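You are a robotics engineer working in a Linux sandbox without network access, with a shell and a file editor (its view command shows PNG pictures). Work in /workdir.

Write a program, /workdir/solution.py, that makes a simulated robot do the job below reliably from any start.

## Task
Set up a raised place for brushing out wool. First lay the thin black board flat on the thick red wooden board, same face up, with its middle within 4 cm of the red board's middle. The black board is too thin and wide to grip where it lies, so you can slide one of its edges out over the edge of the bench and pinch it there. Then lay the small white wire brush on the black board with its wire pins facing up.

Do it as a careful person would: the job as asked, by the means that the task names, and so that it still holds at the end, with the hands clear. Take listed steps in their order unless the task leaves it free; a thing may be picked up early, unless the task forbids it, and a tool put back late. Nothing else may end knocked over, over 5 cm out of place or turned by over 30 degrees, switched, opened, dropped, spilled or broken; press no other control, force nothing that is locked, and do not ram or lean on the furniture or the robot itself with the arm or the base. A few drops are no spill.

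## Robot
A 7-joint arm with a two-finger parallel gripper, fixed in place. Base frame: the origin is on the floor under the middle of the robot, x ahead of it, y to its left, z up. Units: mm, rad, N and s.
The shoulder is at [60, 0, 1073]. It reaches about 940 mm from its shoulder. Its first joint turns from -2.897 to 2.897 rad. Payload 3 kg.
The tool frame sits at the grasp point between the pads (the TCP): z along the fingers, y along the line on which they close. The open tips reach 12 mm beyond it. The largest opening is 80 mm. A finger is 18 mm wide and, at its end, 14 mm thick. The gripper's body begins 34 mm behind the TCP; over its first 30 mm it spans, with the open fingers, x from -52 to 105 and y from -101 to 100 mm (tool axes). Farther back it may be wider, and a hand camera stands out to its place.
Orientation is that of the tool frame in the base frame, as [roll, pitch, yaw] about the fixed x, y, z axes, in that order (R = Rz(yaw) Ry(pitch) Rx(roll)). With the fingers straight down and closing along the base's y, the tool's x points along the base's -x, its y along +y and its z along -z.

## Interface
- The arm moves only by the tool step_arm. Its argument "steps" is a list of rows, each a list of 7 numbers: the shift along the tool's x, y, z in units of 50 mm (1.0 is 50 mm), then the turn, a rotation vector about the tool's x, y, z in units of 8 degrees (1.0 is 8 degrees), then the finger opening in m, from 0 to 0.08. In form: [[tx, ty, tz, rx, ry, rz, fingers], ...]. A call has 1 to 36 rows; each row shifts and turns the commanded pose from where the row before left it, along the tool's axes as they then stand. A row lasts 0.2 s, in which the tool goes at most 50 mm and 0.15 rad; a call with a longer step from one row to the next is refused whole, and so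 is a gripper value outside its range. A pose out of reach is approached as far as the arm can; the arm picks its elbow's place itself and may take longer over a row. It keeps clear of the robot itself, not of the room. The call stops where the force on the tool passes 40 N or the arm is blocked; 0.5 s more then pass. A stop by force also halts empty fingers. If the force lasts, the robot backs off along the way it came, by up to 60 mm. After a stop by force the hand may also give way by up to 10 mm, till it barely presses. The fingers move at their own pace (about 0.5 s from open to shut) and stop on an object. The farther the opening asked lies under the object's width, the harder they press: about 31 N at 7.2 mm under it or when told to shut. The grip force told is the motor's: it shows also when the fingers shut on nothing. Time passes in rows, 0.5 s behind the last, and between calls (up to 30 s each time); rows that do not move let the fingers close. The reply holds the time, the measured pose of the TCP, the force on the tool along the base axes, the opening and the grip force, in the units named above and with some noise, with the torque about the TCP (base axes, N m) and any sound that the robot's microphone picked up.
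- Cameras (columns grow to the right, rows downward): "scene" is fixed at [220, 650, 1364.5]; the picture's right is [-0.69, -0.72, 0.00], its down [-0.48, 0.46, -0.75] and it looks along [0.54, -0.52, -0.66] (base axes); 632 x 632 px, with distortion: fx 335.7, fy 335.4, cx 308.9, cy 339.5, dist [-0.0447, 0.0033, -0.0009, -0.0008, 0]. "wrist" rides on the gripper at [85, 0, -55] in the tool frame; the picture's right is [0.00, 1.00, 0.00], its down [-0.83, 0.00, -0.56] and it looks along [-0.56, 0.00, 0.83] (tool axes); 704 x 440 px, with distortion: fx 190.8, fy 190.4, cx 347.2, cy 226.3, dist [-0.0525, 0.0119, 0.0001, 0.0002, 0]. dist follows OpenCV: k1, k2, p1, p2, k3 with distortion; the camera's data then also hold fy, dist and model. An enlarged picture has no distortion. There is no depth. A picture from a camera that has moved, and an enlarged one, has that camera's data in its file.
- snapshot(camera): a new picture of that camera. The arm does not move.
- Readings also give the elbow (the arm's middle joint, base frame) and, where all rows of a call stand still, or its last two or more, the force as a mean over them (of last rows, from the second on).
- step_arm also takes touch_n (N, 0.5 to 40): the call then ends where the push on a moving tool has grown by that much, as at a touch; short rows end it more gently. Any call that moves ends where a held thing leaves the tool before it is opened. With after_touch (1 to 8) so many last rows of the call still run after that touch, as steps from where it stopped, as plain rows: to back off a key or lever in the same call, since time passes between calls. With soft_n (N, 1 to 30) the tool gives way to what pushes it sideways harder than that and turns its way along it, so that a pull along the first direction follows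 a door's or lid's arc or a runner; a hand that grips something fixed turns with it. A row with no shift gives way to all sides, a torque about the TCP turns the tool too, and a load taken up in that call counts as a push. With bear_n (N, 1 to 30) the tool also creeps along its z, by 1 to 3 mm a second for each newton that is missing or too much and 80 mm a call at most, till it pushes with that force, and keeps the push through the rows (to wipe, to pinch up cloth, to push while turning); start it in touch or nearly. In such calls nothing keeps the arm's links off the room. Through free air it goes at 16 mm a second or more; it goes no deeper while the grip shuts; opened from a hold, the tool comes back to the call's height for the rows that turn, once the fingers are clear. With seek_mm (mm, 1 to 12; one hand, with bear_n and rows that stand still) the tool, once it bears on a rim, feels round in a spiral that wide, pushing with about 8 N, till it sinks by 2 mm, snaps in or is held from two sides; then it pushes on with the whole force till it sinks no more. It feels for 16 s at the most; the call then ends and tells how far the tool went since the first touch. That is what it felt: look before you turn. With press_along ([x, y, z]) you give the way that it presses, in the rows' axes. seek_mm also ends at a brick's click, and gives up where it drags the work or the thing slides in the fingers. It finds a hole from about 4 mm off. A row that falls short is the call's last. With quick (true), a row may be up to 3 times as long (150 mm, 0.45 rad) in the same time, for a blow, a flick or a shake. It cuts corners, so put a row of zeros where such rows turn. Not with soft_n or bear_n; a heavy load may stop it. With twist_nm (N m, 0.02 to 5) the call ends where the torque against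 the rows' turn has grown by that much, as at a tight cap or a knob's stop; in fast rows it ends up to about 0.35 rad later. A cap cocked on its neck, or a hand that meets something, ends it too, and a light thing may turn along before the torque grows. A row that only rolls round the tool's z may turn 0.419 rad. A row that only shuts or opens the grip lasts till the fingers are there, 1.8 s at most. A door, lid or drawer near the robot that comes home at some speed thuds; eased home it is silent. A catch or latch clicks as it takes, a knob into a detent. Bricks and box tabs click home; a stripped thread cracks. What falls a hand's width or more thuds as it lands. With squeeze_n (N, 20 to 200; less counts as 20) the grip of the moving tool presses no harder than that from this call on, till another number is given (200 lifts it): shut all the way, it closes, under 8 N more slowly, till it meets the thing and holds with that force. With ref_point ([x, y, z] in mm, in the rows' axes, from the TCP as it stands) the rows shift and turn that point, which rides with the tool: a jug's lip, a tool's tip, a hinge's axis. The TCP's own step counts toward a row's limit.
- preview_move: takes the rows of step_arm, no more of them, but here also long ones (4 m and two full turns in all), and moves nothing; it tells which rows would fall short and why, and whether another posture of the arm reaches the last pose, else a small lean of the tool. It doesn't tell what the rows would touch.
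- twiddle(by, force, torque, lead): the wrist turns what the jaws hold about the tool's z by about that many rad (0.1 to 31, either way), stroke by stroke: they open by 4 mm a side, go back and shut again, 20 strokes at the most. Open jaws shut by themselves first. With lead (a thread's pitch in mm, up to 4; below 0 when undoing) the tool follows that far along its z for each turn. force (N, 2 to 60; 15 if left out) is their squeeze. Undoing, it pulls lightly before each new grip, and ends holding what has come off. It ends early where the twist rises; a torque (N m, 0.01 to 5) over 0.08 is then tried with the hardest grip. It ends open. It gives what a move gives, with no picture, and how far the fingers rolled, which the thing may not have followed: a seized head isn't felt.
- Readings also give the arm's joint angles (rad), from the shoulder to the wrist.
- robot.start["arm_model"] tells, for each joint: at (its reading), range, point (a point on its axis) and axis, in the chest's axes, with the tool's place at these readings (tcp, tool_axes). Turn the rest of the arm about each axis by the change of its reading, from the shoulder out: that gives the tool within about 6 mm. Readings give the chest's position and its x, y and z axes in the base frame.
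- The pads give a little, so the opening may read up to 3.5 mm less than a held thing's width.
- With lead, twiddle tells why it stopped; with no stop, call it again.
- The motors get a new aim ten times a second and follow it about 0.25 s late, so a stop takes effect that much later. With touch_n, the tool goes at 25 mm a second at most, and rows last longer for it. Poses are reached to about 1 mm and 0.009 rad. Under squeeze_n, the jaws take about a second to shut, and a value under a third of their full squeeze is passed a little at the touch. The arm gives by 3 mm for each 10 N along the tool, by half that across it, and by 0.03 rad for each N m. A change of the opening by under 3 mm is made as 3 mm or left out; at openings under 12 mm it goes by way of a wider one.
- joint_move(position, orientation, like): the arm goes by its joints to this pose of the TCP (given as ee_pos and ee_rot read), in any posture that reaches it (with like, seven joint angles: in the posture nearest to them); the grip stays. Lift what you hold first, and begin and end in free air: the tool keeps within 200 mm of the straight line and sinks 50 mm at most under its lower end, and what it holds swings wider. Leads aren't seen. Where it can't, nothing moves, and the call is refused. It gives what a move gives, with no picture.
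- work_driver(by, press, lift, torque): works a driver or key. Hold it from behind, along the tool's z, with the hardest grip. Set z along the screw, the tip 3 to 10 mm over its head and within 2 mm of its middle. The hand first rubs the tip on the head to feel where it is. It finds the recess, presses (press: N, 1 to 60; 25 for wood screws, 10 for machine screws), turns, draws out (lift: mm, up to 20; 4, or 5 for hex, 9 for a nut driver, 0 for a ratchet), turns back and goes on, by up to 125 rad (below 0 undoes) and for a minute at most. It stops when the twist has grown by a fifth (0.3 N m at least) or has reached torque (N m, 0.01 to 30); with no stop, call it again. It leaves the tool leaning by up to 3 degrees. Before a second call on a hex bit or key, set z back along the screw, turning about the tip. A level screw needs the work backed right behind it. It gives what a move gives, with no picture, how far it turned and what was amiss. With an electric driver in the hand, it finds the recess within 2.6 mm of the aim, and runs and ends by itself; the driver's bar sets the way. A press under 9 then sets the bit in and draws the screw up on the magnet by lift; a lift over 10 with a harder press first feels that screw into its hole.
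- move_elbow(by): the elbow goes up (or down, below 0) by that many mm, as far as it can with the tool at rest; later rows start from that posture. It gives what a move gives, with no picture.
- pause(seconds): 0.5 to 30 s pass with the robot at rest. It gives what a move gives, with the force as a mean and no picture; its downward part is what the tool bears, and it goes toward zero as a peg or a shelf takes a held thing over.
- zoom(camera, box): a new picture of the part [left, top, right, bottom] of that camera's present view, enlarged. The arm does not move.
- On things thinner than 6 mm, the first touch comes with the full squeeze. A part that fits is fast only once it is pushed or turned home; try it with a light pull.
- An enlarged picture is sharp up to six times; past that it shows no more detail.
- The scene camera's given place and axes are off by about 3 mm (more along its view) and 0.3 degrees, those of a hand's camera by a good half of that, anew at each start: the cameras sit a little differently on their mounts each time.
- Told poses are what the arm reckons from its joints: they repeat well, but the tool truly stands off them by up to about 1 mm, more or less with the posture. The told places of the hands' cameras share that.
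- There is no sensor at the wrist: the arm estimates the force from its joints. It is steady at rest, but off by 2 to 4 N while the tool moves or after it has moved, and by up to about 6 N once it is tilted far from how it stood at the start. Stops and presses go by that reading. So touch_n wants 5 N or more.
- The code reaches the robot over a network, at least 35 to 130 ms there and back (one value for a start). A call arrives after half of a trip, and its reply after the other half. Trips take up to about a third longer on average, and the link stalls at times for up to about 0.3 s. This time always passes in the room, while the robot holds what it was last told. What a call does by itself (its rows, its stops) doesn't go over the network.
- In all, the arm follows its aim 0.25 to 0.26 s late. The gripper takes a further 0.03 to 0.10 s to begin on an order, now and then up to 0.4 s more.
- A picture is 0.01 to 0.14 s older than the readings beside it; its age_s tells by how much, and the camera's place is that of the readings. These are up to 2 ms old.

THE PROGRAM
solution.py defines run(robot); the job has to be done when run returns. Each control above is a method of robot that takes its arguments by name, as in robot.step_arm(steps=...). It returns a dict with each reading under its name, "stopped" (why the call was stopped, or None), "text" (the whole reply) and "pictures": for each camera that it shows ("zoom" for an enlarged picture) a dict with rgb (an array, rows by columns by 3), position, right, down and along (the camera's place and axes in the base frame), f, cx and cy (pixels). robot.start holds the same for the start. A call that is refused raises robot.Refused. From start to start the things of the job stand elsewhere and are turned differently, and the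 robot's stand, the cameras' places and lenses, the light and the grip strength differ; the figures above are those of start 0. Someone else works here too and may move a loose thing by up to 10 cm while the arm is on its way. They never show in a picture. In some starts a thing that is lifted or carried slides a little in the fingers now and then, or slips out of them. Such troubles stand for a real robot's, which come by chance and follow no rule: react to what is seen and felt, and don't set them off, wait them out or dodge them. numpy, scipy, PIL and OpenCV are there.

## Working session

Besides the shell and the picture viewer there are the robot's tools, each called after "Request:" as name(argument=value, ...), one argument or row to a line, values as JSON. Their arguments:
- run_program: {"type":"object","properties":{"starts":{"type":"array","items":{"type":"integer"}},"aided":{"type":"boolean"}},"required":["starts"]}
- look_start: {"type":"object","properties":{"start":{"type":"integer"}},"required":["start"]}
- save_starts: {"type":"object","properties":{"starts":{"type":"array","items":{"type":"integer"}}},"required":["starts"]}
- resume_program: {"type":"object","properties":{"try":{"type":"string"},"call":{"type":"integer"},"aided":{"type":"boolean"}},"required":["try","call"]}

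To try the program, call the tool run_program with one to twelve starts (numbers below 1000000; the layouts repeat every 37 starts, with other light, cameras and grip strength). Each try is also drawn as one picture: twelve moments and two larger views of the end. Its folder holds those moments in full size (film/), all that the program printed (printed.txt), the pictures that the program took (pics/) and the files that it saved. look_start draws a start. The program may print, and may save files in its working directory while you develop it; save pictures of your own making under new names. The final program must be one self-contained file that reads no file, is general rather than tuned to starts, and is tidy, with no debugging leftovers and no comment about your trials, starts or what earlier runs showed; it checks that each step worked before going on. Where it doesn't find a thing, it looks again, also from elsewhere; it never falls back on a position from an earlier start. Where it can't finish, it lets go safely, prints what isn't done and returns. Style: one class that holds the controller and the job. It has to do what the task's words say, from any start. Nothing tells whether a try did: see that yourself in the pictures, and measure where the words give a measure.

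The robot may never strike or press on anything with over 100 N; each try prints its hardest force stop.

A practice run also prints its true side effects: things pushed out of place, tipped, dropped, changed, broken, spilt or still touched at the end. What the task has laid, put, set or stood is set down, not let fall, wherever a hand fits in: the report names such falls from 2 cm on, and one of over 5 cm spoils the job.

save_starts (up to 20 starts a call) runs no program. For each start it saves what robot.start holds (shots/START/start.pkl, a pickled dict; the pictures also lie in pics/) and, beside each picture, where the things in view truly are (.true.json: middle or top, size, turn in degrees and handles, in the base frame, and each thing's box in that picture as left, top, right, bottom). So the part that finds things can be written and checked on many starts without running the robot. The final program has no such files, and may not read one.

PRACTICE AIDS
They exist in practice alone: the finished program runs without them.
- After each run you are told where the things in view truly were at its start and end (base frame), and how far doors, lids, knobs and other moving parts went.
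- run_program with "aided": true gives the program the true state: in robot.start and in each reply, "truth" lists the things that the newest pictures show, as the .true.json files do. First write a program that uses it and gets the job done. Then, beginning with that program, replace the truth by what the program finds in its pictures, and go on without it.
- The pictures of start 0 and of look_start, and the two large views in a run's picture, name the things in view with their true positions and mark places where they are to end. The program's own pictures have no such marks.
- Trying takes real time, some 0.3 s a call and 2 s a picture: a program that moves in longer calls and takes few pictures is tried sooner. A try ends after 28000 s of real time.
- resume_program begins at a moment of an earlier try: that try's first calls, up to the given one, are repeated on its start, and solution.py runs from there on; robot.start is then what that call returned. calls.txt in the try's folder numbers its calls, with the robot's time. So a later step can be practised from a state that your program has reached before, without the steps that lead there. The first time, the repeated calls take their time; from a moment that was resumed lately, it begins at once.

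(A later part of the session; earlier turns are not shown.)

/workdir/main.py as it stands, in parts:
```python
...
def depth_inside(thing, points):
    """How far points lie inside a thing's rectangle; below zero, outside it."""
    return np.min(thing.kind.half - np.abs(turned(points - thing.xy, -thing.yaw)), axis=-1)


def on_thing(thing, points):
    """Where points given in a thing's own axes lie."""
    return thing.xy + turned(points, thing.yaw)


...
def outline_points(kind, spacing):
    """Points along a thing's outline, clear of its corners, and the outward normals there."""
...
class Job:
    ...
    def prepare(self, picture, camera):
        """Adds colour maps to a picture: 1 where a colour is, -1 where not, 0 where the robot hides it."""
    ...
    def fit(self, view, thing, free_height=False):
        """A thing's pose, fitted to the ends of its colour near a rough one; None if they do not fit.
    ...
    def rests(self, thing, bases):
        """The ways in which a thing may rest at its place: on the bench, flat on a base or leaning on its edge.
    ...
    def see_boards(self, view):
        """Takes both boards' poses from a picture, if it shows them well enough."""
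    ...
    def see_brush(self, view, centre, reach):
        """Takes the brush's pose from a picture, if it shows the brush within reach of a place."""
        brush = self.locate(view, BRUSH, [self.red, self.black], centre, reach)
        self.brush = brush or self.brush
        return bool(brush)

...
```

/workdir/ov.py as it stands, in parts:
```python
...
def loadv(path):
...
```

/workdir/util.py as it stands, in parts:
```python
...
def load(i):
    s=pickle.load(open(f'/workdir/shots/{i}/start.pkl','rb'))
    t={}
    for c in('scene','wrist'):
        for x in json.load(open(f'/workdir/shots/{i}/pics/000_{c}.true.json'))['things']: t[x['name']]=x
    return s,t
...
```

Request:
run_program(
  starts=[1011,1012,1013,1014,1015,1016,1017,1018,1019,1020,1021,1022],
)

```text
start 1011: the program ran to its end; ended at 164 s after 96 calls; force stops 0; side effects: none; picture: runs/027_start1011/film.png
truly, at the start (base frame, mm): black sorting board middle [665.0, 170.0, 803.0], turned -45.0 degrees; red wooden board middle [459.0, 417.0, 809.0], turned 45.0 degrees; wire slicker brush middle [774.0, 400.0, 812.0], turned 45.0 degrees
truly, at the end (base frame, mm): black sorting board middle [458.0, 418.0, 821.0], turned -45.0 degrees; red wooden board middle [459.0, 417.0, 809.0], turned 45.0 degrees; wire slicker brush middle [458.0, 419.0, 837.0], turned 46.0 degrees; cross-tip screwdriver middle [515.0, 600.0, 813.0], turned -41.0 degrees; thin gap gauge middle [553.0, 653.0, 807.0], turned -48.0 degrees; tool drawer middle [417.0, 545.0, 695.0], slid to 0.0 (shut 0.0, open 300.0); hand brush middle [597.0, 781.0, 839.0], turned -39.0 degrees; wool scale tare button middle [352.0, 776.0, 819.0], slid to -0.0 (shut 0.0, open 2.0)
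truly, parts that move: tool drawer slides from 0 (shut) to 300 (open) mm: 0 at the start, 0 to 0 on the way, 0 at the end; wool scale tare button slides from 0 (shut) to 2 (open) mm: -0 at the start, -0 to -0 on the way, -0 at the end; card drawer slides from 0 (shut) to 300 (open) mm: 0 at the start, 0 to 0 on the way, 0 at the end; small drum turns from 0 (shut) to 360 (open) degrees: 0 at the start, 0 to 0 on the way, 0 at the end; wing drawer slides from 0 (shut) to 300 (open) mm: 0 at the start, 0 to 0 on the way, 0 at the end; pulley side rear cap screw turns from 0 (shut) to 360 (open) degrees: -0 at the start, -0 to -0 on the way, -0 at the end; pulley side front block screw turns from 0 (shut) to 360 (open) degrees: -0 at the start, -0 to -0 on the way, -0 at the end; pulley side bearing block slides from -2 (shut) to 4 (open) mm: 0.1 at the start, 0.1 to 0.1 on the way, 0.1 at the end
Done.

start 1012: the program ran to its end; ended at 92 s after 56 calls; force stops 0; side effects: none; picture: runs/027_start1012/film.png
truly, at the start (base frame, mm): black sorting board middle [523.0, 240.0, 803.0], turned -45.0 degrees; red wooden board middle [318.0, 488.0, 809.0], turned 45.0 degrees; wire slicker brush middle [633.0, 470.0, 812.0], turned 45.0 degrees; card drawer middle [630.0, 262.0, 695.0], slid to 0.0 (shut 0.0, open 300.0); cross-tip screwdriver middle [374.0, 671.0, 813.0], turned -41.0 degrees
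truly, at the end (base frame, mm): black sorting board middle [319.0, 489.0, 821.0], turned -45.0 degrees; red wooden board middle [318.0, 488.0, 809.0], turned 45.0 degrees; wire slicker brush middle [319.0, 490.0, 837.0], turned 45.0 degrees; cross-tip screwdriver middle [374.0, 671.0, 813.0], turned -41.0 degrees; thin gap gauge middle [412.0, 723.0, 807.0], turned -48.0 degrees; tool drawer middle [276.0, 616.0, 695.0], slid to 0.0 (shut 0.0, open 300.0); hand brush middle [456.0, 852.0, 839.0], turned -39.0 degrees; wool scale tare button middle [211.0, 847.0, 819.0], slid to -0.0 (shut 0.0, open 2.0)
truly, parts that move: card drawer slides from 0 (shut) to 300 (open) mm: 0 at the start, 0 to 0 on the way, 0 at the end; tool drawer slides from 0 (shut) to 300 (open) mm: 0 at the start, 0 to 0 on the way, 0 at the end; pulley side front cap screw turns from 0 (shut) to 360 (open) degrees: -0 at the start, -0 to -0 on the way, -0 at the end; small drum turns from 0 (shut) to 360 (open) degrees: 0 at the start, 0 to 0 on the way, 0 at the end; wing drawer slides from 0 (shut) to 300 (open) mm: 0 at the start, 0 to 0 on the way, 0 at the end; wool scale tare button slides from 0 (shut) to 2 (open) mm: -0 at the start, -0 to -0 on the way, -0 at the end; pulley side front block screw turns from 0 (shut) to 360 (open) degrees: -0 at the start, -0 to -0 on the way, -0 at the end; pulley side bearing block slides from -2 (shut) to 4 (open) mm: 0.1 at the start, 0.1 to 0.1 on the way, 0.1 at the end
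Done.

start 1013: the program ran to its end; ended at 97 s after 54 calls; force stops 0; side effects: none; picture: runs/027_start1013/film.png
truly, at the start (base frame, mm): black sorting board middle [594.0, 240.0, 803.0], turned -45.0 degrees; red wooden board middle [389.0, 488.0, 809.0], turned 45.0 degrees; wire slicker brush middle [704.0, 470.0, 812.0], turned 45.0 degrees; cross-tip screwdriver middle [445.0, 671.0, 813.0], turned -41.0 degrees; tool drawer middle [347.0, 616.0, 695.0], slid to 0.0 (shut 0.0, open 300.0)
truly, at the end (base frame, mm): black sorting board middle [388.0, 489.0, 821.0], turned -45.0 degrees; red wooden board middle [389.0, 488.0, 809.0], turned 45.0 degrees; wire slicker brush middle [389.0, 487.0, 837.0], turned 46.0 degrees; cross-tip screwdriver middle [445.0, 671.0, 813.0], turned -41.0 degrees; thin gap gauge middle [483.0, 723.0, 807.0], turned -48.0 degrees; tool drawer middle [347.0, 616.0, 695.0], slid to 0.0 (shut 0.0, open 300.0); hand brush middle [527.0, 852.0, 839.0], turned -39.0 degrees; wool scale tare button middle [282.0, 847.0, 819.0], slid to -0.0 (shut 0.0, open 2.0)
truly, parts that move: tool drawer slides from 0 (shut) to 300 (open) mm: 0 at the start, 0 to 0 on the way, 0 at the end; wool scale tare button slides from 0 (shut) to 2 (open) mm: -0 at the start, -0 to -0 on the way, -0 at the end; card drawer slides from 0 (shut) to 300 (open) mm: 0 at the start, 0 to 0 on the way, 0 at the end; small drum turns from 0 (shut) to 360 (open) degrees: 0 at the start, 0 to 0 on the way, 0 at the end; wing drawer slides from 0 (shut) to 300 (open) mm: 0 at the start, 0 to 0 on the way, 0 at the end; pulley side bearing block slides from -2 (shut) to 4 (open) mm: 0.1 at the start, 0.1 to 0.1 on the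 way, 0.1 at the end; pulley side rear cap screw turns from 0 (shut) to 360 (open) degrees: -0 at the start, -0 to -0 on the way, -0 at the end; pulley side front block screw turns from 0 (shut) to 360 (open) degrees: -0 at the start, -0 to -0 on the way, -0 at the end
Done.

start 1014: the program ran to its end; ended at 105 s after 63 calls; force stops 0; side effects: none; picture: runs/027_start1014/film.png
truly, at the start (base frame, mm): black sorting board middle [559.0, 134.0, 803.0], turned -45.0 degrees; red wooden board middle [354.0, 382.0, 809.0], turned 45.0 degrees; wire slicker brush middle [668.0, 364.0, 812.0], turned 45.0 degrees; cross-tip screwdriver middle [409.0, 565.0, 813.0], turned -41.0 degrees; tool drawer middle [311.0, 509.0, 695.0], slid to 0.0 (shut 0.0, open 300.0); thin gap gauge middle [447.0, 617.0, 807.0], turned -48.0 degrees
truly, at the end (base frame, mm): black sorting board middle [351.0, 381.0, 821.0], turned -45.0 degrees; red wooden board middle [354.0, 382.0, 809.0], turned 45.0 degrees; wire slicker brush middle [344.0, 385.0, 837.0], turned 45.0 degrees; cross-tip screwdriver middle [409.0, 565.0, 813.0], turned -41.0 degrees; thin gap gauge middle [447.0, 617.0, 807.0], turned -48.0 degrees; tool drawer middle [311.0, 509.0, 695.0], slid to 0.0 (shut 0.0, open 300.0); hand brush middle [492.0, 746.0, 839.0], turned -39.0 degrees; wool scale tare button middle [247.0, 740.0, 819.0], slid to -0.0 (shut 0.0, open 2.0)
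truly, parts that move: tool drawer slides from 0 (shut) to 300 (open) mm: 0 at the start, 0 to 0 on the way, 0 at the end; wool scale tare button slides from 0 (shut) to 2 (open) mm: -0 at the start, -0 to -0 on the way, -0 at the end; card drawer slides from 0 (shut) to 300 (open) mm: 0 at the start, 0 to 0 on the way, 0 at the end; small drum turns from 0 (shut) to 360 (open) degrees: 0 at the start, 0 to 0 on the way, 0 at the end; wing drawer slides from 0 (shut) to 300 (open) mm: 0 at the start, 0 to 0 on the way, 0 at the end; pulley side bearing block slides from -2 (shut) to 4 (open) mm: 0.1 at the start, 0.1 to 0.1 on the way, 0.1 at the end; pulley side rear cap screw turns from 0 (shut) to 360 (open) degrees: -0 at the start, -0 to -0 on the way, -0 at the end; pulley side front block screw turns from 0 (shut) to 360 (open) degrees: -0 at the start, -0 to -0 on the way, -0 at the end
Done.

start 1015: the program ran to its end; ended at 99 s after 60 calls; force stops 0; side effects: none; picture: runs/027_start1015/film.png
truly, at the start (base frame, mm): black sorting board middle [594.0, 170.0, 803.0], turned -45.0 degrees; red wooden board middle [389.0, 417.0, 809.0], turned 45.0 degrees; wire slicker brush middle [703.0, 400.0, 812.0], turned 45.0 degrees; cross-tip screwdriver middle [444.0, 600.0, 813.0], turned -41.0 degrees; wool scale tare button middle [282.0, 776.0, 819.0], slid to -0.0 (shut 0.0, open 2.0); tool drawer middle [347.0, 545.0, 695.0], slid to 0.0 (shut 0.0, open 300.0)
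truly, at the end (base frame, mm): black sorting board middle [389.0, 418.0, 821.0], turned -45.0 degrees; red wooden board middle [389.0, 417.0, 809.0], turned 45.0 degrees; wire slicker brush middle [388.0, 418.0, 837.0], turned 44.0 degrees; cross-tip screwdriver middle [444.0, 600.0, 813.0], turned -41.0 degrees; thin gap gauge middle [483.0, 653.0, 807.0], turned -48.0 degrees; wool scale tare button middle [282.0, 776.0, 819.0], slid to -0.0 (shut 0.0, open 2.0)
truly, parts that move: wool scale tare button slides from 0 (shut) to 2 (open) mm: -0 at the start, -0 to -0 on the way, -0 at the end; tool drawer slides from 0 (shut) to 300 (open) mm: 0 at the start, 0 to 0 on the way, 0 at the end; card drawer slides from 0 (shut) to 300 (open) mm: 0 at the start, 0 to 0 on the way, 0 at the end; pulley side front block screw turns from 0 (shut) to 360 (open) degrees: -0 at the start, -0 to -0 on the way, -0 at the end; small drum turns from 0 (shut) to 360 (open) degrees: 0 at the start, 0 to 0 on the way, 0 at the end; pulley side bearing block slides from -2 (shut) to 4 (open) mm: 0.1 at the start, 0.1 to 0.1 on the way, 0.1 at the end
Done.

start 1016: the program ran to its end; ended at 111 s after 68 calls; force stops 0; side effects: none; picture: runs/027_start1016/film.png
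truly, at the start (base frame, mm): black sorting board middle [665.0, 170.0, 803.0], turned -45.0 degrees; red wooden board middle [460.0, 417.0, 809.0], turned 45.0 degrees; wire slicker brush middle [774.0, 400.0, 812.0], turned 45.0 degrees; cross-tip screwdriver middle [515.0, 600.0, 813.0], turned -41.0 degrees; tool drawer middle [418.0, 545.0, 695.0], slid to 0.0 (shut 0.0, open 300.0); thin gap gauge middle [554.0, 653.0, 807.0], turned -48.0 degrees; wool scale tare button middle [353.0, 776.0, 819.0], slid to -0.0 (shut 0.0, open 2.0)
truly, at the end (base frame, mm): black sorting board middle [460.0, 419.0, 821.0], turned -47.0 degrees; red wooden board middle [460.0, 417.0, 809.0], turned 45.0 degrees; wire slicker brush middle [460.0, 418.0, 837.0], turned 43.0 degrees; cross-tip screwdriver middle [515.0, 600.0, 813.0], turned -41.0 degrees; thin gap gauge middle [554.0, 653.0, 807.0], turned -48.0 degrees; tool drawer middle [418.0, 545.0, 695.0], slid to 0.0 (shut 0.0, open 300.0); hand brush middle [598.0, 781.0, 839.0], turned -39.0 degrees; wool scale tare button middle [353.0, 776.0, 819.0], slid to -0.0 (shut 0.0, open 2.0)
truly, parts that move: tool drawer slides from 0 (shut) to 300 (open) mm: 0 at the start, 0 to 0 on the way, 0 at the end; wool scale tare button slides from 0 (shut) to 2 (open) mm: -0 at the start, -0 to -0 on the way, -0 at the end; card drawer slides from 0 (shut) to 300 (open) mm: 0 at the start, 0 to 0 on the way, 0 at the end; small drum turns from 0 (shut) to 360 (open) degrees: 0 at the start, 0 to 0 on the way, 0 at the end; wing drawer slides from 0 (shut) to 300 (open) mm: 0 at the start, 0 to 0 on the way, 0 at the end; pulley side rear cap screw turns from 0 (shut) to 360 (open) degrees: -0 at the start, -0 to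 -0 on the way, -0 at the end; pulley side bearing block slides from -2 (shut) to 4 (open) mm: 0.1 at the start, 0.1 to 0.1 on the way, 0.1 at the end
Done.

start 1017: the program ran to its end; ended at 94 s after 54 calls; force stops 0; side effects: none; picture: runs/027_start1017/film.png
truly, at the start (base frame, mm): black sorting board middle [665.0, 170.0, 803.0], turned -45.0 degrees; red wooden board middle [460.0, 417.0, 809.0], turned 45.0 degrees; wire slicker brush middle [774.0, 400.0, 812.0], turned 45.0 degrees
truly, at the end (base frame, mm): black sorting board middle [458.0, 417.0, 821.0], turned -45.0 degrees; red wooden board middle [460.0, 417.0, 809.0], turned 45.0 degrees; wire slicker brush middle [457.0, 417.0, 837.0], turned 45.0 degrees; cross-tip screwdriver middle [515.0, 600.0, 813.0], turned -41.0 degrees; thin gap gauge middle [554.0, 653.0, 807.0], turned -48.0 degrees; hand brush middle [598.0, 781.0, 839.0], turned -39.0 degrees; wool scale tare button middle [353.0, 776.0, 819.0], slid to -0.0 (shut 0.0, open 2.0)
truly, parts that move: tool drawer slides from 0 (shut) to 300 (open) mm: 0 at the start, 0 to 0 on the way, 0 at the end; wool scale tare button slides from 0 (shut) to 2 (open) mm: -0 at the start, -0 to -0 on the way, -0 at the end; small drum turns from 0 (shut) to 360 (open) degrees: 0 at the start, 0 to 0 on the way, 0 at the end; card drawer slides from 0 (shut) to 300 (open) mm: 0 at the start, 0 to 0 on the way, 0 at the end; pulley side rear cap screw turns from 0 (shut) to 360 (open) degrees: -0 at the start, -0 to -0 on the way, -0 at the end; pulley side front block screw turns from 0 (shut) to 360 (open) degrees: -0 at the start, -0 to -0 on the way, -0 at the end; pulley side bearing block slides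 from -2 (shut) to 4 (open) mm: 0.1 at the start, 0.1 to 0.1 on the way, 0.1 at the end
Done.

start 1018: the program ran to its end; ended at 178 s after 108 calls; force stops 0; side effects: none; picture: runs/027_start1018/film.png
truly, at the start (base frame, mm): black sorting board middle [594.0, 99.0, 803.0], turned -45.0 degrees; red wooden board middle [389.0, 346.0, 809.0], turned 45.0 degrees; wire slicker brush middle [704.0, 329.0, 812.0], turned 45.0 degrees; card drawer middle [700.0, 121.0, 695.0], slid to 0.0 (shut 0.0, open 300.0)
truly, at the end (base frame, mm): black sorting board middle [387.0, 345.0, 821.0], turned -45.0 degrees; red wooden board middle [389.0, 346.0, 809.0], turned 45.0 degrees; wire slicker brush middle [384.0, 344.0, 837.0], turned 40.0 degrees; cross-tip screwdriver middle [445.0, 529.0, 813.0], turned -41.0 degrees; thin gap gauge middle [483.0, 582.0, 807.0], turned -48.0 degrees; tool drawer middle [347.0, 474.0, 695.0], slid to 0.0 (shut 0.0, open 300.0); hand brush middle [527.0, 710.0, 839.0], turned -39.0 degrees; wool scale tare button middle [282.0, 705.0, 819.0], slid to -0.0 (shut 0.0, open 2.0)
truly, parts that move: card drawer slides from 0 (shut) to 300 (open) mm: 0 at the start, 0 to 0 on the way, 0 at the end; tool drawer slides from 0 (shut) to 300 (open) mm: 0 at the start, 0 to 0 on the way, 0 at the end; small drum turns from 0 (shut) to 360 (open) degrees: 0 at the start, 0 to 0 on the way, 0 at the end; wool scale tare button slides from 0 (shut) to 2 (open) mm: -0 at the start, -0 to -0 on the way, -0 at the end; pulley side bearing block slides from -2 (shut) to 4 (open) mm: 0.1 at the start, 0.1 to 0.1 on the way, 0.1 at the end; pulley side front block screw turns from 0 (shut) to 360 (open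) degrees: -0 at the start, -0 to -0 on the way, -0 at the end; pulley side rear cap screw turns from 0 (shut) to 360 (open) degrees: -0 at the start, -0 to -0 on the way, -0 at the end
Done.

start 1019: the program ran to its end; ended at 103 s after 60 calls; force stops 0; side effects: none; picture: runs/027_start1019/film.png
truly, at the start (base frame, mm): black sorting board middle [559.0, 134.0, 803.0], turned -45.0 degrees; red wooden board middle [354.0, 382.0, 809.0], turned 45.0 degrees; wire slicker brush middle [668.0, 364.0, 812.0], turned 45.0 degrees; cross-tip screwdriver middle [409.0, 565.0, 813.0], turned -41.0 degrees; tool drawer middle [311.0, 509.0, 695.0], slid to 0.0 (shut 0.0, open 300.0); wool scale tare button middle [247.0, 740.0, 819.0], slid to -0.0 (shut 0.0, open 2.0); thin gap gauge middle [447.0, 617.0, 807.0], turned -48.0 degrees
truly, at the end (base frame, mm): black sorting board middle [351.0, 383.0, 821.0], turned -45.0 degrees; red wooden board middle [354.0, 382.0, 809.0], turned 45.0 degrees; wire slicker brush middle [351.0, 382.0, 837.0], turned 45.0 degrees; cross-tip screwdriver middle [409.0, 565.0, 813.0], turned -41.0 degrees; thin gap gauge middle [447.0, 617.0, 807.0], turned -48.0 degrees; tool drawer middle [311.0, 509.0, 695.0], slid to 0.0 (shut 0.0, open 300.0); hand brush middle [492.0, 746.0, 839.0], turned -39.0 degrees; wool scale tare button middle [247.0, 740.0, 819.0], slid to -0.0 (shut 0.0, open 2.0)
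truly, parts that move: tool drawer slides from 0 (shut) to 300 (open) mm: 0 at the start, 0 to 0 on the way, 0 at the end; wool scale tare button slides from 0 (shut) to 2 (open) mm: -0 at the start, -0 to -0 on the way, -0 at the end; card drawer slides from 0 (shut) to 300 (open) mm: 0 at the start, 0 to 0 on the way, 0 at the end; small drum turns from 0 (shut) to 360 (open) degrees: 0 at the start, 0 to 0 on the way, 0 at the end; wing drawer slides from 0 (shut) to 300 (open) mm: 0 at the start, 0 to 0 on the way, 0 at the end; pulley side front block screw turns from 0 (shut) to 360 (open) degrees: -0 at the start, -0 to -0 on the way, -0 at the end; pulley side bearing block slides from -2 (shut) to 4 (open) mm: 0.1 at the start, 0.1 to 0.1 on the way, 0.1 at the end; large drum turns from 0 (shut) to 360 (open) degrees: 0 at the start, 0 to 0 on the way, 0 at the end
Done.

start 1020: the program ran to its end; ended at 98 s after 54 calls; force stops 0; side effects: none; picture: runs/027_start1020/film.png
truly, at the start (base frame, mm): black sorting board middle [629.0, 205.0, 803.0], turned -45.0 degrees; red wooden board middle [424.0, 453.0, 809.0], turned 45.0 degrees; wire slicker brush middle [739.0, 435.0, 812.0], turned 45.0 degrees
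truly, at the end (base frame, mm): black sorting board middle [424.0, 453.0, 821.0], turned -45.0 degrees; red wooden board middle [424.0, 453.0, 809.0], turned 45.0 degrees; wire slicker brush middle [423.0, 453.0, 837.0], turned 45.0 degrees; cross-tip screwdriver middle [480.0, 636.0, 813.0], turned -41.0 degrees; thin gap gauge middle [518.0, 688.0, 807.0], turned -48.0 degrees; wool scale tare button middle [317.0, 811.0, 819.0], slid to -0.0 (shut 0.0, open 2.0)
truly, parts that move: tool drawer slides from 0 (shut) to 300 (open) mm: 0 at the start, 0 to 0 on the way, 0 at the end; wool scale tare button slides from 0 (shut) to 2 (open) mm: -0 at the start, -0 to -0 on the way, -0 at the end; card drawer slides from 0 (shut) to 300 (open) mm: 0 at the start, 0 to 0 on the way, 0 at the end; pulley side rear cap screw turns from 0 (shut) to 360 (open) degrees: -0 at the start, -0 to -0 on the way, -0 at the end; pulley side front block screw turns from 0 (shut) to 360 (open) degrees: -0 at the start, -0 to -0 on the way, -0 at the end; small drum turns from 0 (shut) to 360 (open) degrees: 0 at the start, 0 to 0 on the way, 0 at the end; pulley side bearing block slides from -2 (shut) to 4 (open) mm: 0.1 at the start, 0.1 to 0.1 on the way, 0.1 at the end
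Done.

start 1021: the program ran to its end; ended at 100 s after 54 calls; force stops 0; side effects: none; picture: runs/027_start1021/film.png
truly, at the start (base frame, mm): black sorting board middle [665.0, 170.0, 803.0], turned -45.0 degrees; red wooden board middle [460.0, 417.0, 809.0], turned 45.0 degrees; wire slicker brush middle [774.0, 400.0, 812.0], turned 45.0 degrees; cross-tip screwdriver middle [515.0, 600.0, 813.0], turned -41.0 degrees; tool drawer middle [418.0, 545.0, 695.0], slid to 0.0 (shut 0.0, open 300.0)
truly, at the end (base frame, mm): black sorting board middle [459.0, 418.0, 821.0], turned -45.0 degrees; red wooden board middle [460.0, 417.0, 809.0], turned 45.0 degrees; wire slicker brush middle [458.0, 419.0, 837.0], turned 46.0 degrees; cross-tip screwdriver middle [515.0, 600.0, 813.0], turned -41.0 degrees; thin gap gauge middle [554.0, 653.0, 807.0], turned -48.0 degrees; tool drawer middle [418.0, 545.0, 695.0], slid to 0.0 (shut 0.0, open 300.0); hand brush middle [598.0, 781.0, 839.0], turned -39.0 degrees; wool scale tare button middle [353.0, 776.0, 819.0], slid to -0.0 (shut 0.0, open 2.0)
truly, parts that move: tool drawer slides from 0 (shut) to 300 (open) mm: 0 at the start, 0 to 0 on the way, 0 at the end; wool scale tare button slides from 0 (shut) to 2 (open) mm: -0 at the start, -0 to -0 on the way, -0 at the end; card drawer slides from 0 (shut) to 300 (open) mm: 0 at the start, 0 to 0 on the way, 0 at the end; small drum turns from 0 (shut) to 360 (open) degrees: 0 at the start, 0 to 0 on the way, 0 at the end; wing drawer slides from 0 (shut) to 300 (open) mm: 0 at the start, 0 to 0 on the way, 0 at the end; pulley side rear cap screw turns from 0 (shut) to 360 (open) degrees: -0 at the start, -0 to -0 on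 the way, -0 at the end; pulley side front block screw turns from 0 (shut) to 360 (open) degrees: -0 at the start, -0 to -0 on the way, -0 at the end; pulley side bearing block slides from -2 (shut) to 4 (open) mm: 0.1 at the start, 0.1 to 0.1 on the way, 0.1 at the end
Done.

start 1022: the program ran to its end; ended at 100 s after 58 calls; force stops 0; side effects: none; picture: runs/027_start1022/film.png
truly, at the start (base frame, mm): black sorting board middle [700.0, 134.0, 803.0], turned -45.0 degrees; red wooden board middle [495.0, 382.0, 809.0], turned 45.0 degrees; wire slicker brush middle [810.0, 364.0, 812.0], turned 45.0 degrees
truly, at the end (base frame, mm): black sorting board middle [496.0, 382.0, 821.0], turned -45.0 degrees; red wooden board middle [495.0, 382.0, 809.0], turned 45.0 degrees; wire slicker brush middle [499.0, 383.0, 837.0], turned 45.0 degrees; cross-tip screwdriver middle [551.0, 565.0, 813.0], turned -41.0 degrees; thin gap gauge middle [589.0, 617.0, 807.0], turned -48.0 degrees; hand brush middle [633.0, 746.0, 839.0], turned -39.0 degrees; wool scale tare button middle [388.0, 740.0, 819.0], slid to -0.0 (shut 0.0, open 2.0)
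truly, parts that move: tool drawer slides from 0 (shut) to 300 (open) mm: 0 at the start, 0 to 0 on the way, 0 at the end; wool scale tare button slides from 0 (shut) to 2 (open) mm: -0 at the start, -0 to -0 on the way, -0 at the end; small drum turns from 0 (shut) to 360 (open) degrees: 0 at the start, 0 to 0 on the way, 0 at the end; pulley side front block screw turns from 0 (shut) to 360 (open) degrees: -0 at the start, -0 to -0 on the way, -0 at the end; card drawer slides from 0 (shut) to 300 (open) mm: 0 at the start, 0 to 0 on the way, 0 at the end; pulley side rear cap screw turns from 0 (shut) to 360 (open) degrees: -0 at the start, -0 to -0 on the way, -0 at the end; pulley side bearing block slides from -2 (shut) to 4 (open) mm: 0.1 at the start, 0.1 to 0.1 on the way, 0.1 at the end
Done.
```

```bash
cd /workdir && cat main.py dbg.py > solution.py; for s in 1011 1018; do awk '{printf "%s ", substr($4,1,2)}' runs/027_start$s/calls.txt; echo; done
```

```text
st sn st sn st sn st st st st st st st sn jo st st st st st st st st st st st jo sn st sn st st st st st st sn st sn jo st sn st sn st st st st st st jo sn st sn jo st sn st sn st st st st st st jo sn st sn st sn st sn st st st st st st sn st sn st sn st sn st st st st st st st st st sn 
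st sn st sn st sn st st st st st st st sn jo st st st st st st st st st st st st jo sn st sn st st st st st st sn st sn jo st sn st sn st st st st st st st jo sn st sn jo st sn st sn st st st st st st st jo sn jo st sn st jo st sn st jo st sn st jo st sn st jo st sn st jo st sn st sn st st st st st st st st st st st jo sn 
```

Request:
run_program(
  starts=[1011,1018],
  aided=true,
)

```text
start 1011: the program ran to its end; ended at 102 s after 55 calls; force stops 0; side effects: none; picture: runs/028_start1011/film.png
truly, at the start (base frame, mm): black sorting board middle [665.0, 170.0, 803.0], turned -45.0 degrees; red wooden board middle [459.0, 417.0, 809.0], turned 45.0 degrees; wire slicker brush middle [774.0, 400.0, 812.0], turned 45.0 degrees
truly, at the end (base frame, mm): black sorting board middle [461.0, 417.0, 821.0], turned -46.0 degrees; red wooden board middle [459.0, 417.0, 809.0], turned 45.0 degrees; wire slicker brush middle [459.0, 416.0, 837.0], turned 45.0 degrees; cross-tip screwdriver middle [515.0, 600.0, 813.0], turned -41.0 degrees; thin gap gauge middle [553.0, 653.0, 807.0], turned -48.0 degrees; tool drawer middle [417.0, 545.0, 695.0], slid to 0.0 (shut 0.0, open 300.0); hand brush middle [597.0, 781.0, 839.0], turned -39.0 degrees; wool scale tare button middle [352.0, 776.0, 819.0], slid to -0.0 (shut 0.0, open 2.0)
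truly, parts that move: tool drawer slides from 0 (shut) to 300 (open) mm: 0 at the start, 0 to 0 on the way, 0 at the end; wool scale tare button slides from 0 (shut) to 2 (open) mm: -0 at the start, -0 to -0 on the way, -0 at the end; card drawer slides from 0 (shut) to 300 (open) mm: 0 at the start, 0 to 0 on the way, 0 at the end; small drum turns from 0 (shut) to 360 (open) degrees: 0 at the start, 0 to 0 on the way, 0 at the end; wing drawer slides from 0 (shut) to 300 (open) mm: 0 at the start, 0 to 0 on the way, 0 at the end; pulley side rear cap screw turns from 0 (shut) to 360 (open) degrees: -0 at the start, -0 to -0 on the way, -0 at the end; pulley side front block screw turns from 0 (shut) to 360 (open) degrees: -0 at the start, -0 to -0 on the way, -0 at the end; pulley side bearing block slides from -2 (shut) to 4 (open) mm: 0.1 at the start, 0.1 to 0.1 on the way, 0.1 at the end
Done.

start 1018: the program ran to its end; ended at 142 s after 86 calls; force stops 0; side effects: none; picture: runs/028_start1018/film.png
truly, at the start (base frame, mm): black sorting board middle [594.0, 99.0, 803.0], turned -45.0 degrees; red wooden board middle [389.0, 346.0, 809.0], turned 45.0 degrees; wire slicker brush middle [704.0, 329.0, 812.0], turned 45.0 degrees; card drawer middle [700.0, 121.0, 695.0], slid to 0.0 (shut 0.0, open 300.0)
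truly, at the end (base frame, mm): black sorting board middle [386.0, 346.0, 821.0], turned -45.0 degrees; red wooden board middle [389.0, 346.0, 809.0], turned 45.0 degrees; wire slicker brush middle [383.0, 348.0, 837.0], turned 45.0 degrees; cross-tip screwdriver middle [445.0, 529.0, 813.0], turned -41.0 degrees; thin gap gauge middle [483.0, 582.0, 807.0], turned -48.0 degrees; tool drawer middle [347.0, 474.0, 695.0], slid to 0.0 (shut 0.0, open 300.0); hand brush middle [527.0, 710.0, 839.0], turned -39.0 degrees; wool scale tare button middle [282.0, 705.0, 819.0], slid to -0.0 (shut 0.0, open 2.0)
truly, parts that move: card drawer slides from 0 (shut) to 300 (open) mm: 0 at the start, 0 to 0 on the way, 0 at the end; tool drawer slides from 0 (shut) to 300 (open) mm: 0 at the start, 0 to 0 on the way, 0 at the end; small drum turns from 0 (shut) to 360 (open) degrees: 0 at the start, 0 to 0 on the way, 0 at the end; wool scale tare button slides from 0 (shut) to 2 (open) mm: -0 at the start, -0 to -0 on the way, -0 at the end; pulley side bearing block slides from -2 (shut) to 4 (open) mm: 0.1 at the start, 0.1 to 0.1 on the way, 0.1 at the end; pulley side front block screw turns from 0 (shut) to 360 (open) degrees: -0 at the start, -0 to -0 on the way, -0 at the end; pulley side rear cap screw turns from 0 (shut) to 360 (open) degrees: -0 at the start, -0 to -0 on the way, -0 at the end; front cap screw turns from 0 (shut) to 360 (open) degrees: -0 at the start, -0 to -0 on the way, -0 at the end
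Done.
```

```bash
cd /workdir && ls runs/027_start1018/pics/*.png | tr '\n' ' ' | sed 's/runs.027_start1018.pics.//g'; cat runs/027_start1018/pics/000_wrist.json | head -c 600; python3 - <<'E'
import glob,cv2,numpy as np
fs=sorted(glob.glob('runs/027_start1018/pics/*_wrist.png'))[-12:]
ims=[cv2.resize(cv2.imread(f),(528,330)) for f in fs]
for im,f in zip(ims,fs): cv2.putText(im,f[-13:-10],(5,20),0,0.7,(0,255,255),2)
cv2.imwrite('/tmp/m.png',np.vstack([np.hstack(ims[i:i+3]) for i in range(0,12,3)]))
E
```

```text
000_scene.png 000_wrist.png 002_wrist.png 004_wrist.png 007_wrist.png 017_wrist.png 037_wrist.png 039_wrist.png 048_wrist.png 050_wrist.png 054_wrist.png 056_wrist.png 067_wrist.png 070_wrist.png 074_wrist.png 076_wrist.png 087_wrist.png 091_wrist.png 096_wrist.png 100_wrist.png 105_wrist.png 110_wrist.png 115_wrist.png 117_wrist.png 133_wrist.png {"position": [387.5, 103.7, 1078.0], "right": [-0.001, 1.0, -0.0003], "down": [0.8256, 0.001, 0.5643], "along": [0.5643, 0.0003, -0.8256], "f": 190.8, "cx": 347.2, "cy": 226.3, "fy": 190.4, "dist": [-0.0525, 0.0119, 0.0001, 0.0002, 0], "model": "radial", "age_s": 0.122}
```

View /tmp/m.png

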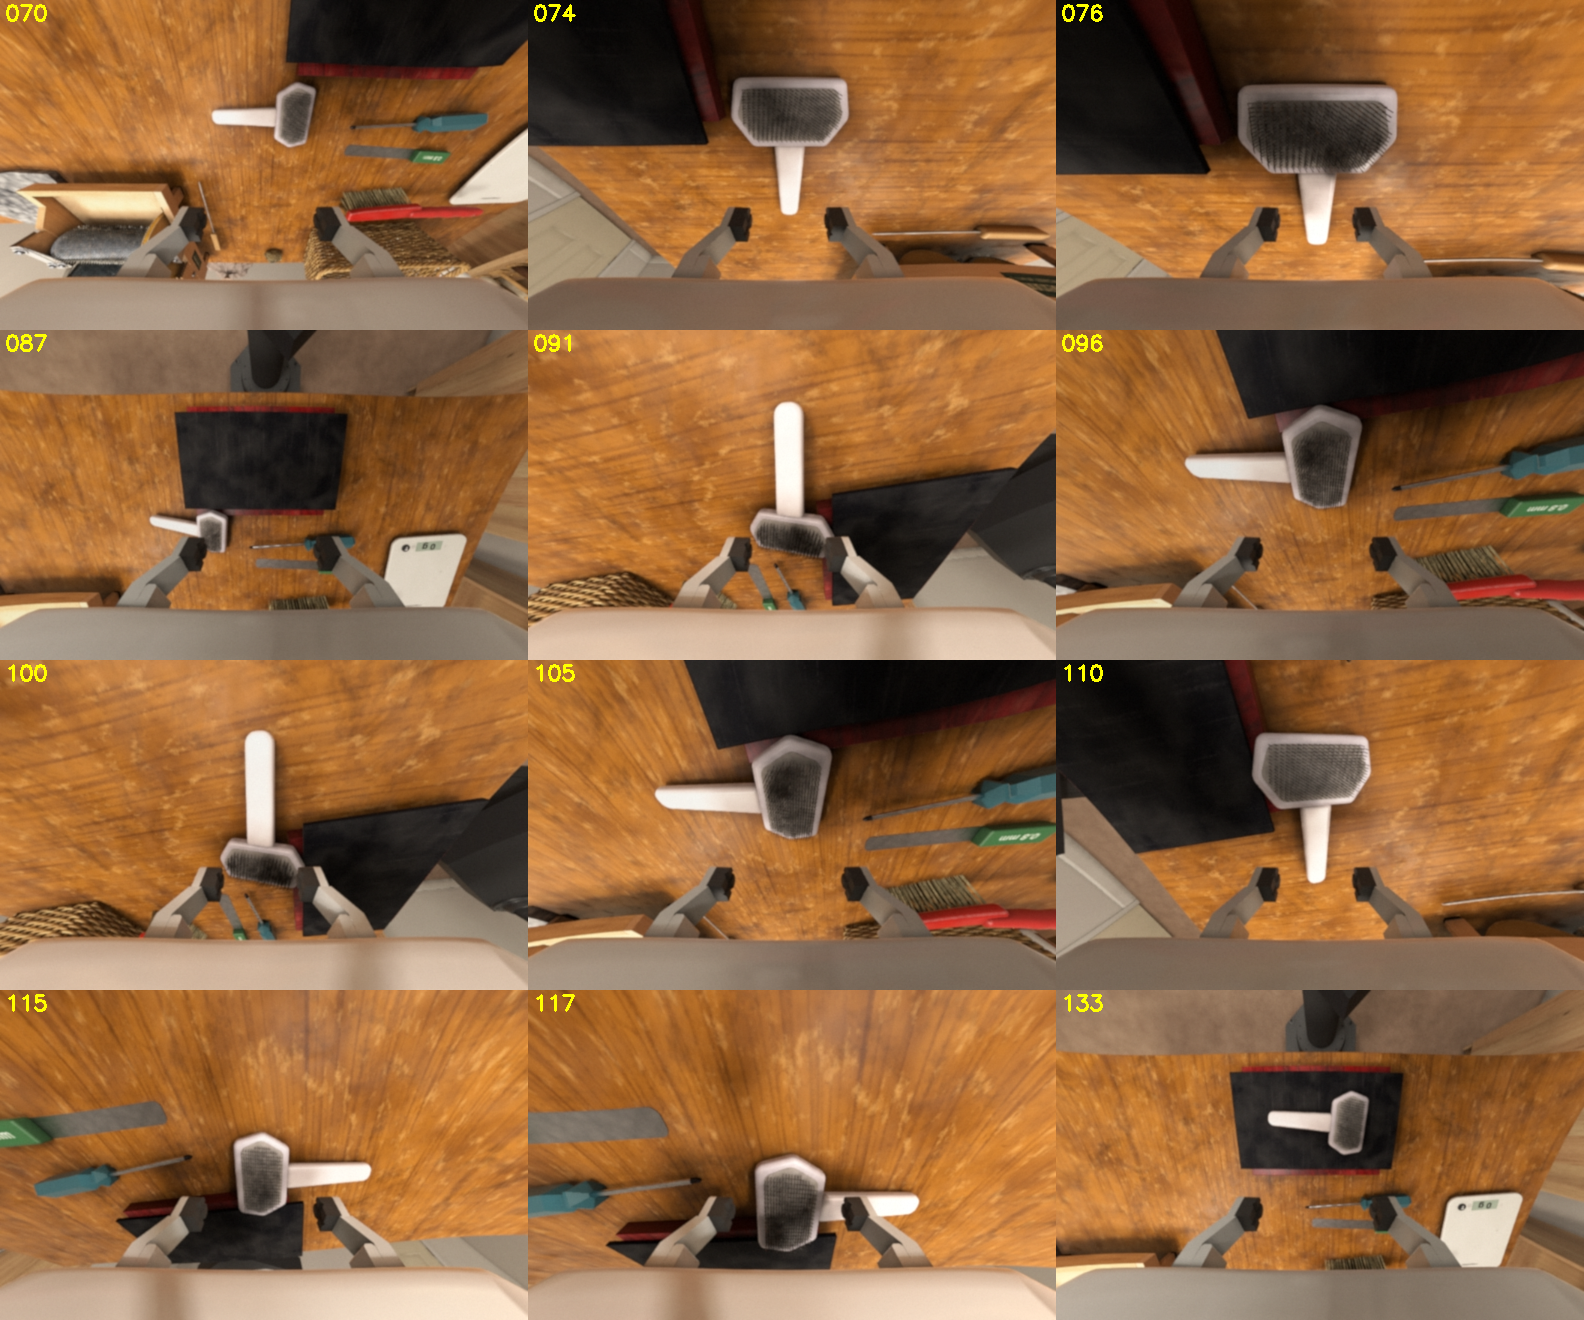

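```bash
cd /workdir && cat ov.py | head -20; cat > rp.py <<'E'
import json, sys, pickle, glob, numpy as np, cv2
import main as M
from ov import loadv
np.set_printoptions(precision=1, suppress=True, linewidth=200)
j,_,_=loadv(sorted(glob.glob('runs/028_start1018/view*.pkl'))[-1])
def view(f,gap):
    d=json.load(open(f[:-3]+'json')); d={k:(np.array(v) if isinstance(v,list) else v) for k,v in d.items()}
    d['rgb']=cv2.imread(f)[...,::-1].copy()
    r,dn,al=d['right'],d['down'],d['along']
    x=-0.8256*dn-0.5643*al; z=-0.5643*dn+0.8256*al
    j.axes=np.stack([x,r,z],1); j.position=d['position']-j.axes@M.CAMERA; j.gap=gap
    return j.prepare(d,'wrist')
P='runs/027_start1018/pics/%03d_wrist.png'
v=view(P%87,80); print(j.see_boards(v), j.black.xy, j.red.xy)
for n,g in ((87,80),(91,54),(96,80),(100,54),(105,80),(110,54),(115,80),(117,80)):
    v=view(P%n,g)
    if n==87: j.see_brush(v,v.position[:2],450)
    else: j.see_brush(v,j.brush.xy,150)
    b=j.brush; o=M.on_thing(b,M.outline_points(M.BRUSH,10)[0])
    print(n,b.xy,round(b.z-j.bench,1),round(np.degrees(b.yaw),1),b.slope.round(2)*100,'share %.2f'%b.share,'overl',[round(M.depth_inside(x,o).max(),1) for x in (j.red,j.black)],
      [(round(t.z-j.bench,1),round(t.share,2)) if t else None for t in (j.fit(v,r) for r in j.rests(b,[j.red,j.black]))], [(round(t.z-j.bench,1),round(t.share,2)) if t else None for t in (j.fit(v,r) for r in j.rests(b,[j.red]))])
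E
python3 rp.py
```

```text
import pickle, numpy as np, cv2, sys, types
import main as M
def loadv(path):
    d=pickle.load(open(path,'rb')); j=M.Job.__new__(M.Job); vars(j).update(d['state'])
    for k in ('red','black','brush'):
        th=getattr(j,k)
        if th:
            th.kind={'red':M.RED,'black':M.BLACK,'white':M.BRUSH}[th.kind.colour]
            if getattr(th,'base',None): th.base={'red':M.RED,'black':M.BLACK}[th.base.colour]
    pic=dict(d['pic']); pic['rgb']=cv2.imdecode(pic['rgb'],1)
    return j,j.prepare(pic,d['camera']),d
if __name__=='__main__':
    from mont import mont
    ims=[]
    for f in sys.argv[2:]:
        j,v,d=loadv(f); ims.append(v.rgb[:,:,::-1].copy()); ims.append(cv2.cvtColor(((v.maps[sys.argv[1]]+1)*127).astype('u1'),cv2.COLOR_GRAY2BGR)); print(f,d['why'])
    cv2.imwrite('/tmp/m.png',mont(ims,2,704))
True [386.2 344.5] [388.3 344.5]
87 [591.6 327.6] 0.0 304.7 [0. 0.] share 0.71 overl [np.float64(10.5), np.float64(-3.5)] [(np.float64(0.0), np.float64(0.71)), (np.float64(12.0), np.float64(0.62))] [(np.float64(0.0), np.float64(0.71)), (np.float64(12.0), np.float64(0.62))]
91 [590.4 326.2] 12.1 305.6 [-14. -14.] share 0.76 overl [np.float64(13.3), np.float64(-0.7)] [(np.float64(0.0), np.float64(0.67)), (np.float64(12.1), np.float64(0.76))] [(np.float64(0.0), np.float64(0.67)), (np.float64(12.1), np.float64(0.76))]
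96 [589.7 327.8] 0.0 305.2 [0. 0.] share 0.72 overl [np.float64(12.3), np.float64(-1.8)] [(np.float64(0.0), np.float64(0.72)), (np.float64(12.1), np.float64(0.71))] [(np.float64(0.0), np.float64(0.72)), (np.float64(12.1), np.float64(0.71))]
100 [590.2 326.8] 12.2 305.4 [-14. -14.] share 0.75 overl [np.float64(12.8), np.float64(-1.3)] [(np.float64(0.0), np.float64(0.66)), (np.float64(12.1), np.float64(0.75))] [(np.float64(0.0), np.float64(0.66)), (np.float64(12.1), np.float64(0.75))]
105 [590.  328.1] 0.0 305.3 [0. 0.] share 0.74 overl [np.float64(12.0), np.float64(-2.1)] [(np.float64(0.0), np.float64(0.74)), (np.float64(12.0), np.float64(0.61))] [(np.float64(0.0), np.float64(0.74)), (np.float64(12.0), np.float64(0.61))]
110 [586.8 330.6] 12.1 305.8 [-14. -14.] share 0.91 overl [np.float64(13.0), np.float64(-1.1)] [(np.float64(0.0), np.float64(0.82)), (np.float64(12.1), np.float64(0.91))] [(np.float64(0.0), np.float64(0.82)), (np.float64(12.1), np.float64(0.91))]
115 [591. 332.] 11.2 309.0 [-14. -14.] share 0.74 overl [np.float64(12.2), np.float64(-1.8)] [(np.float64(0.0), np.float64(0.69)), (np.float64(11.4), np.float64(0.74))] [(np.float64(0.0), np.float64(0.69)), (np.float64(11.4), np.float64(0.74))]
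117 [592.4 332.5] 11.1 310.1 [-14. -14.] share 0.61 overl [np.float64(12.1), np.float64(-1.9)] [(np.float64(0.0), np.float64(0.55)), (np.float64(11.1), np.float64(0.6))] [(np.float64(0.0), np.float64(0.55)), (np.float64(11.1), np.float64(0.6))]
```

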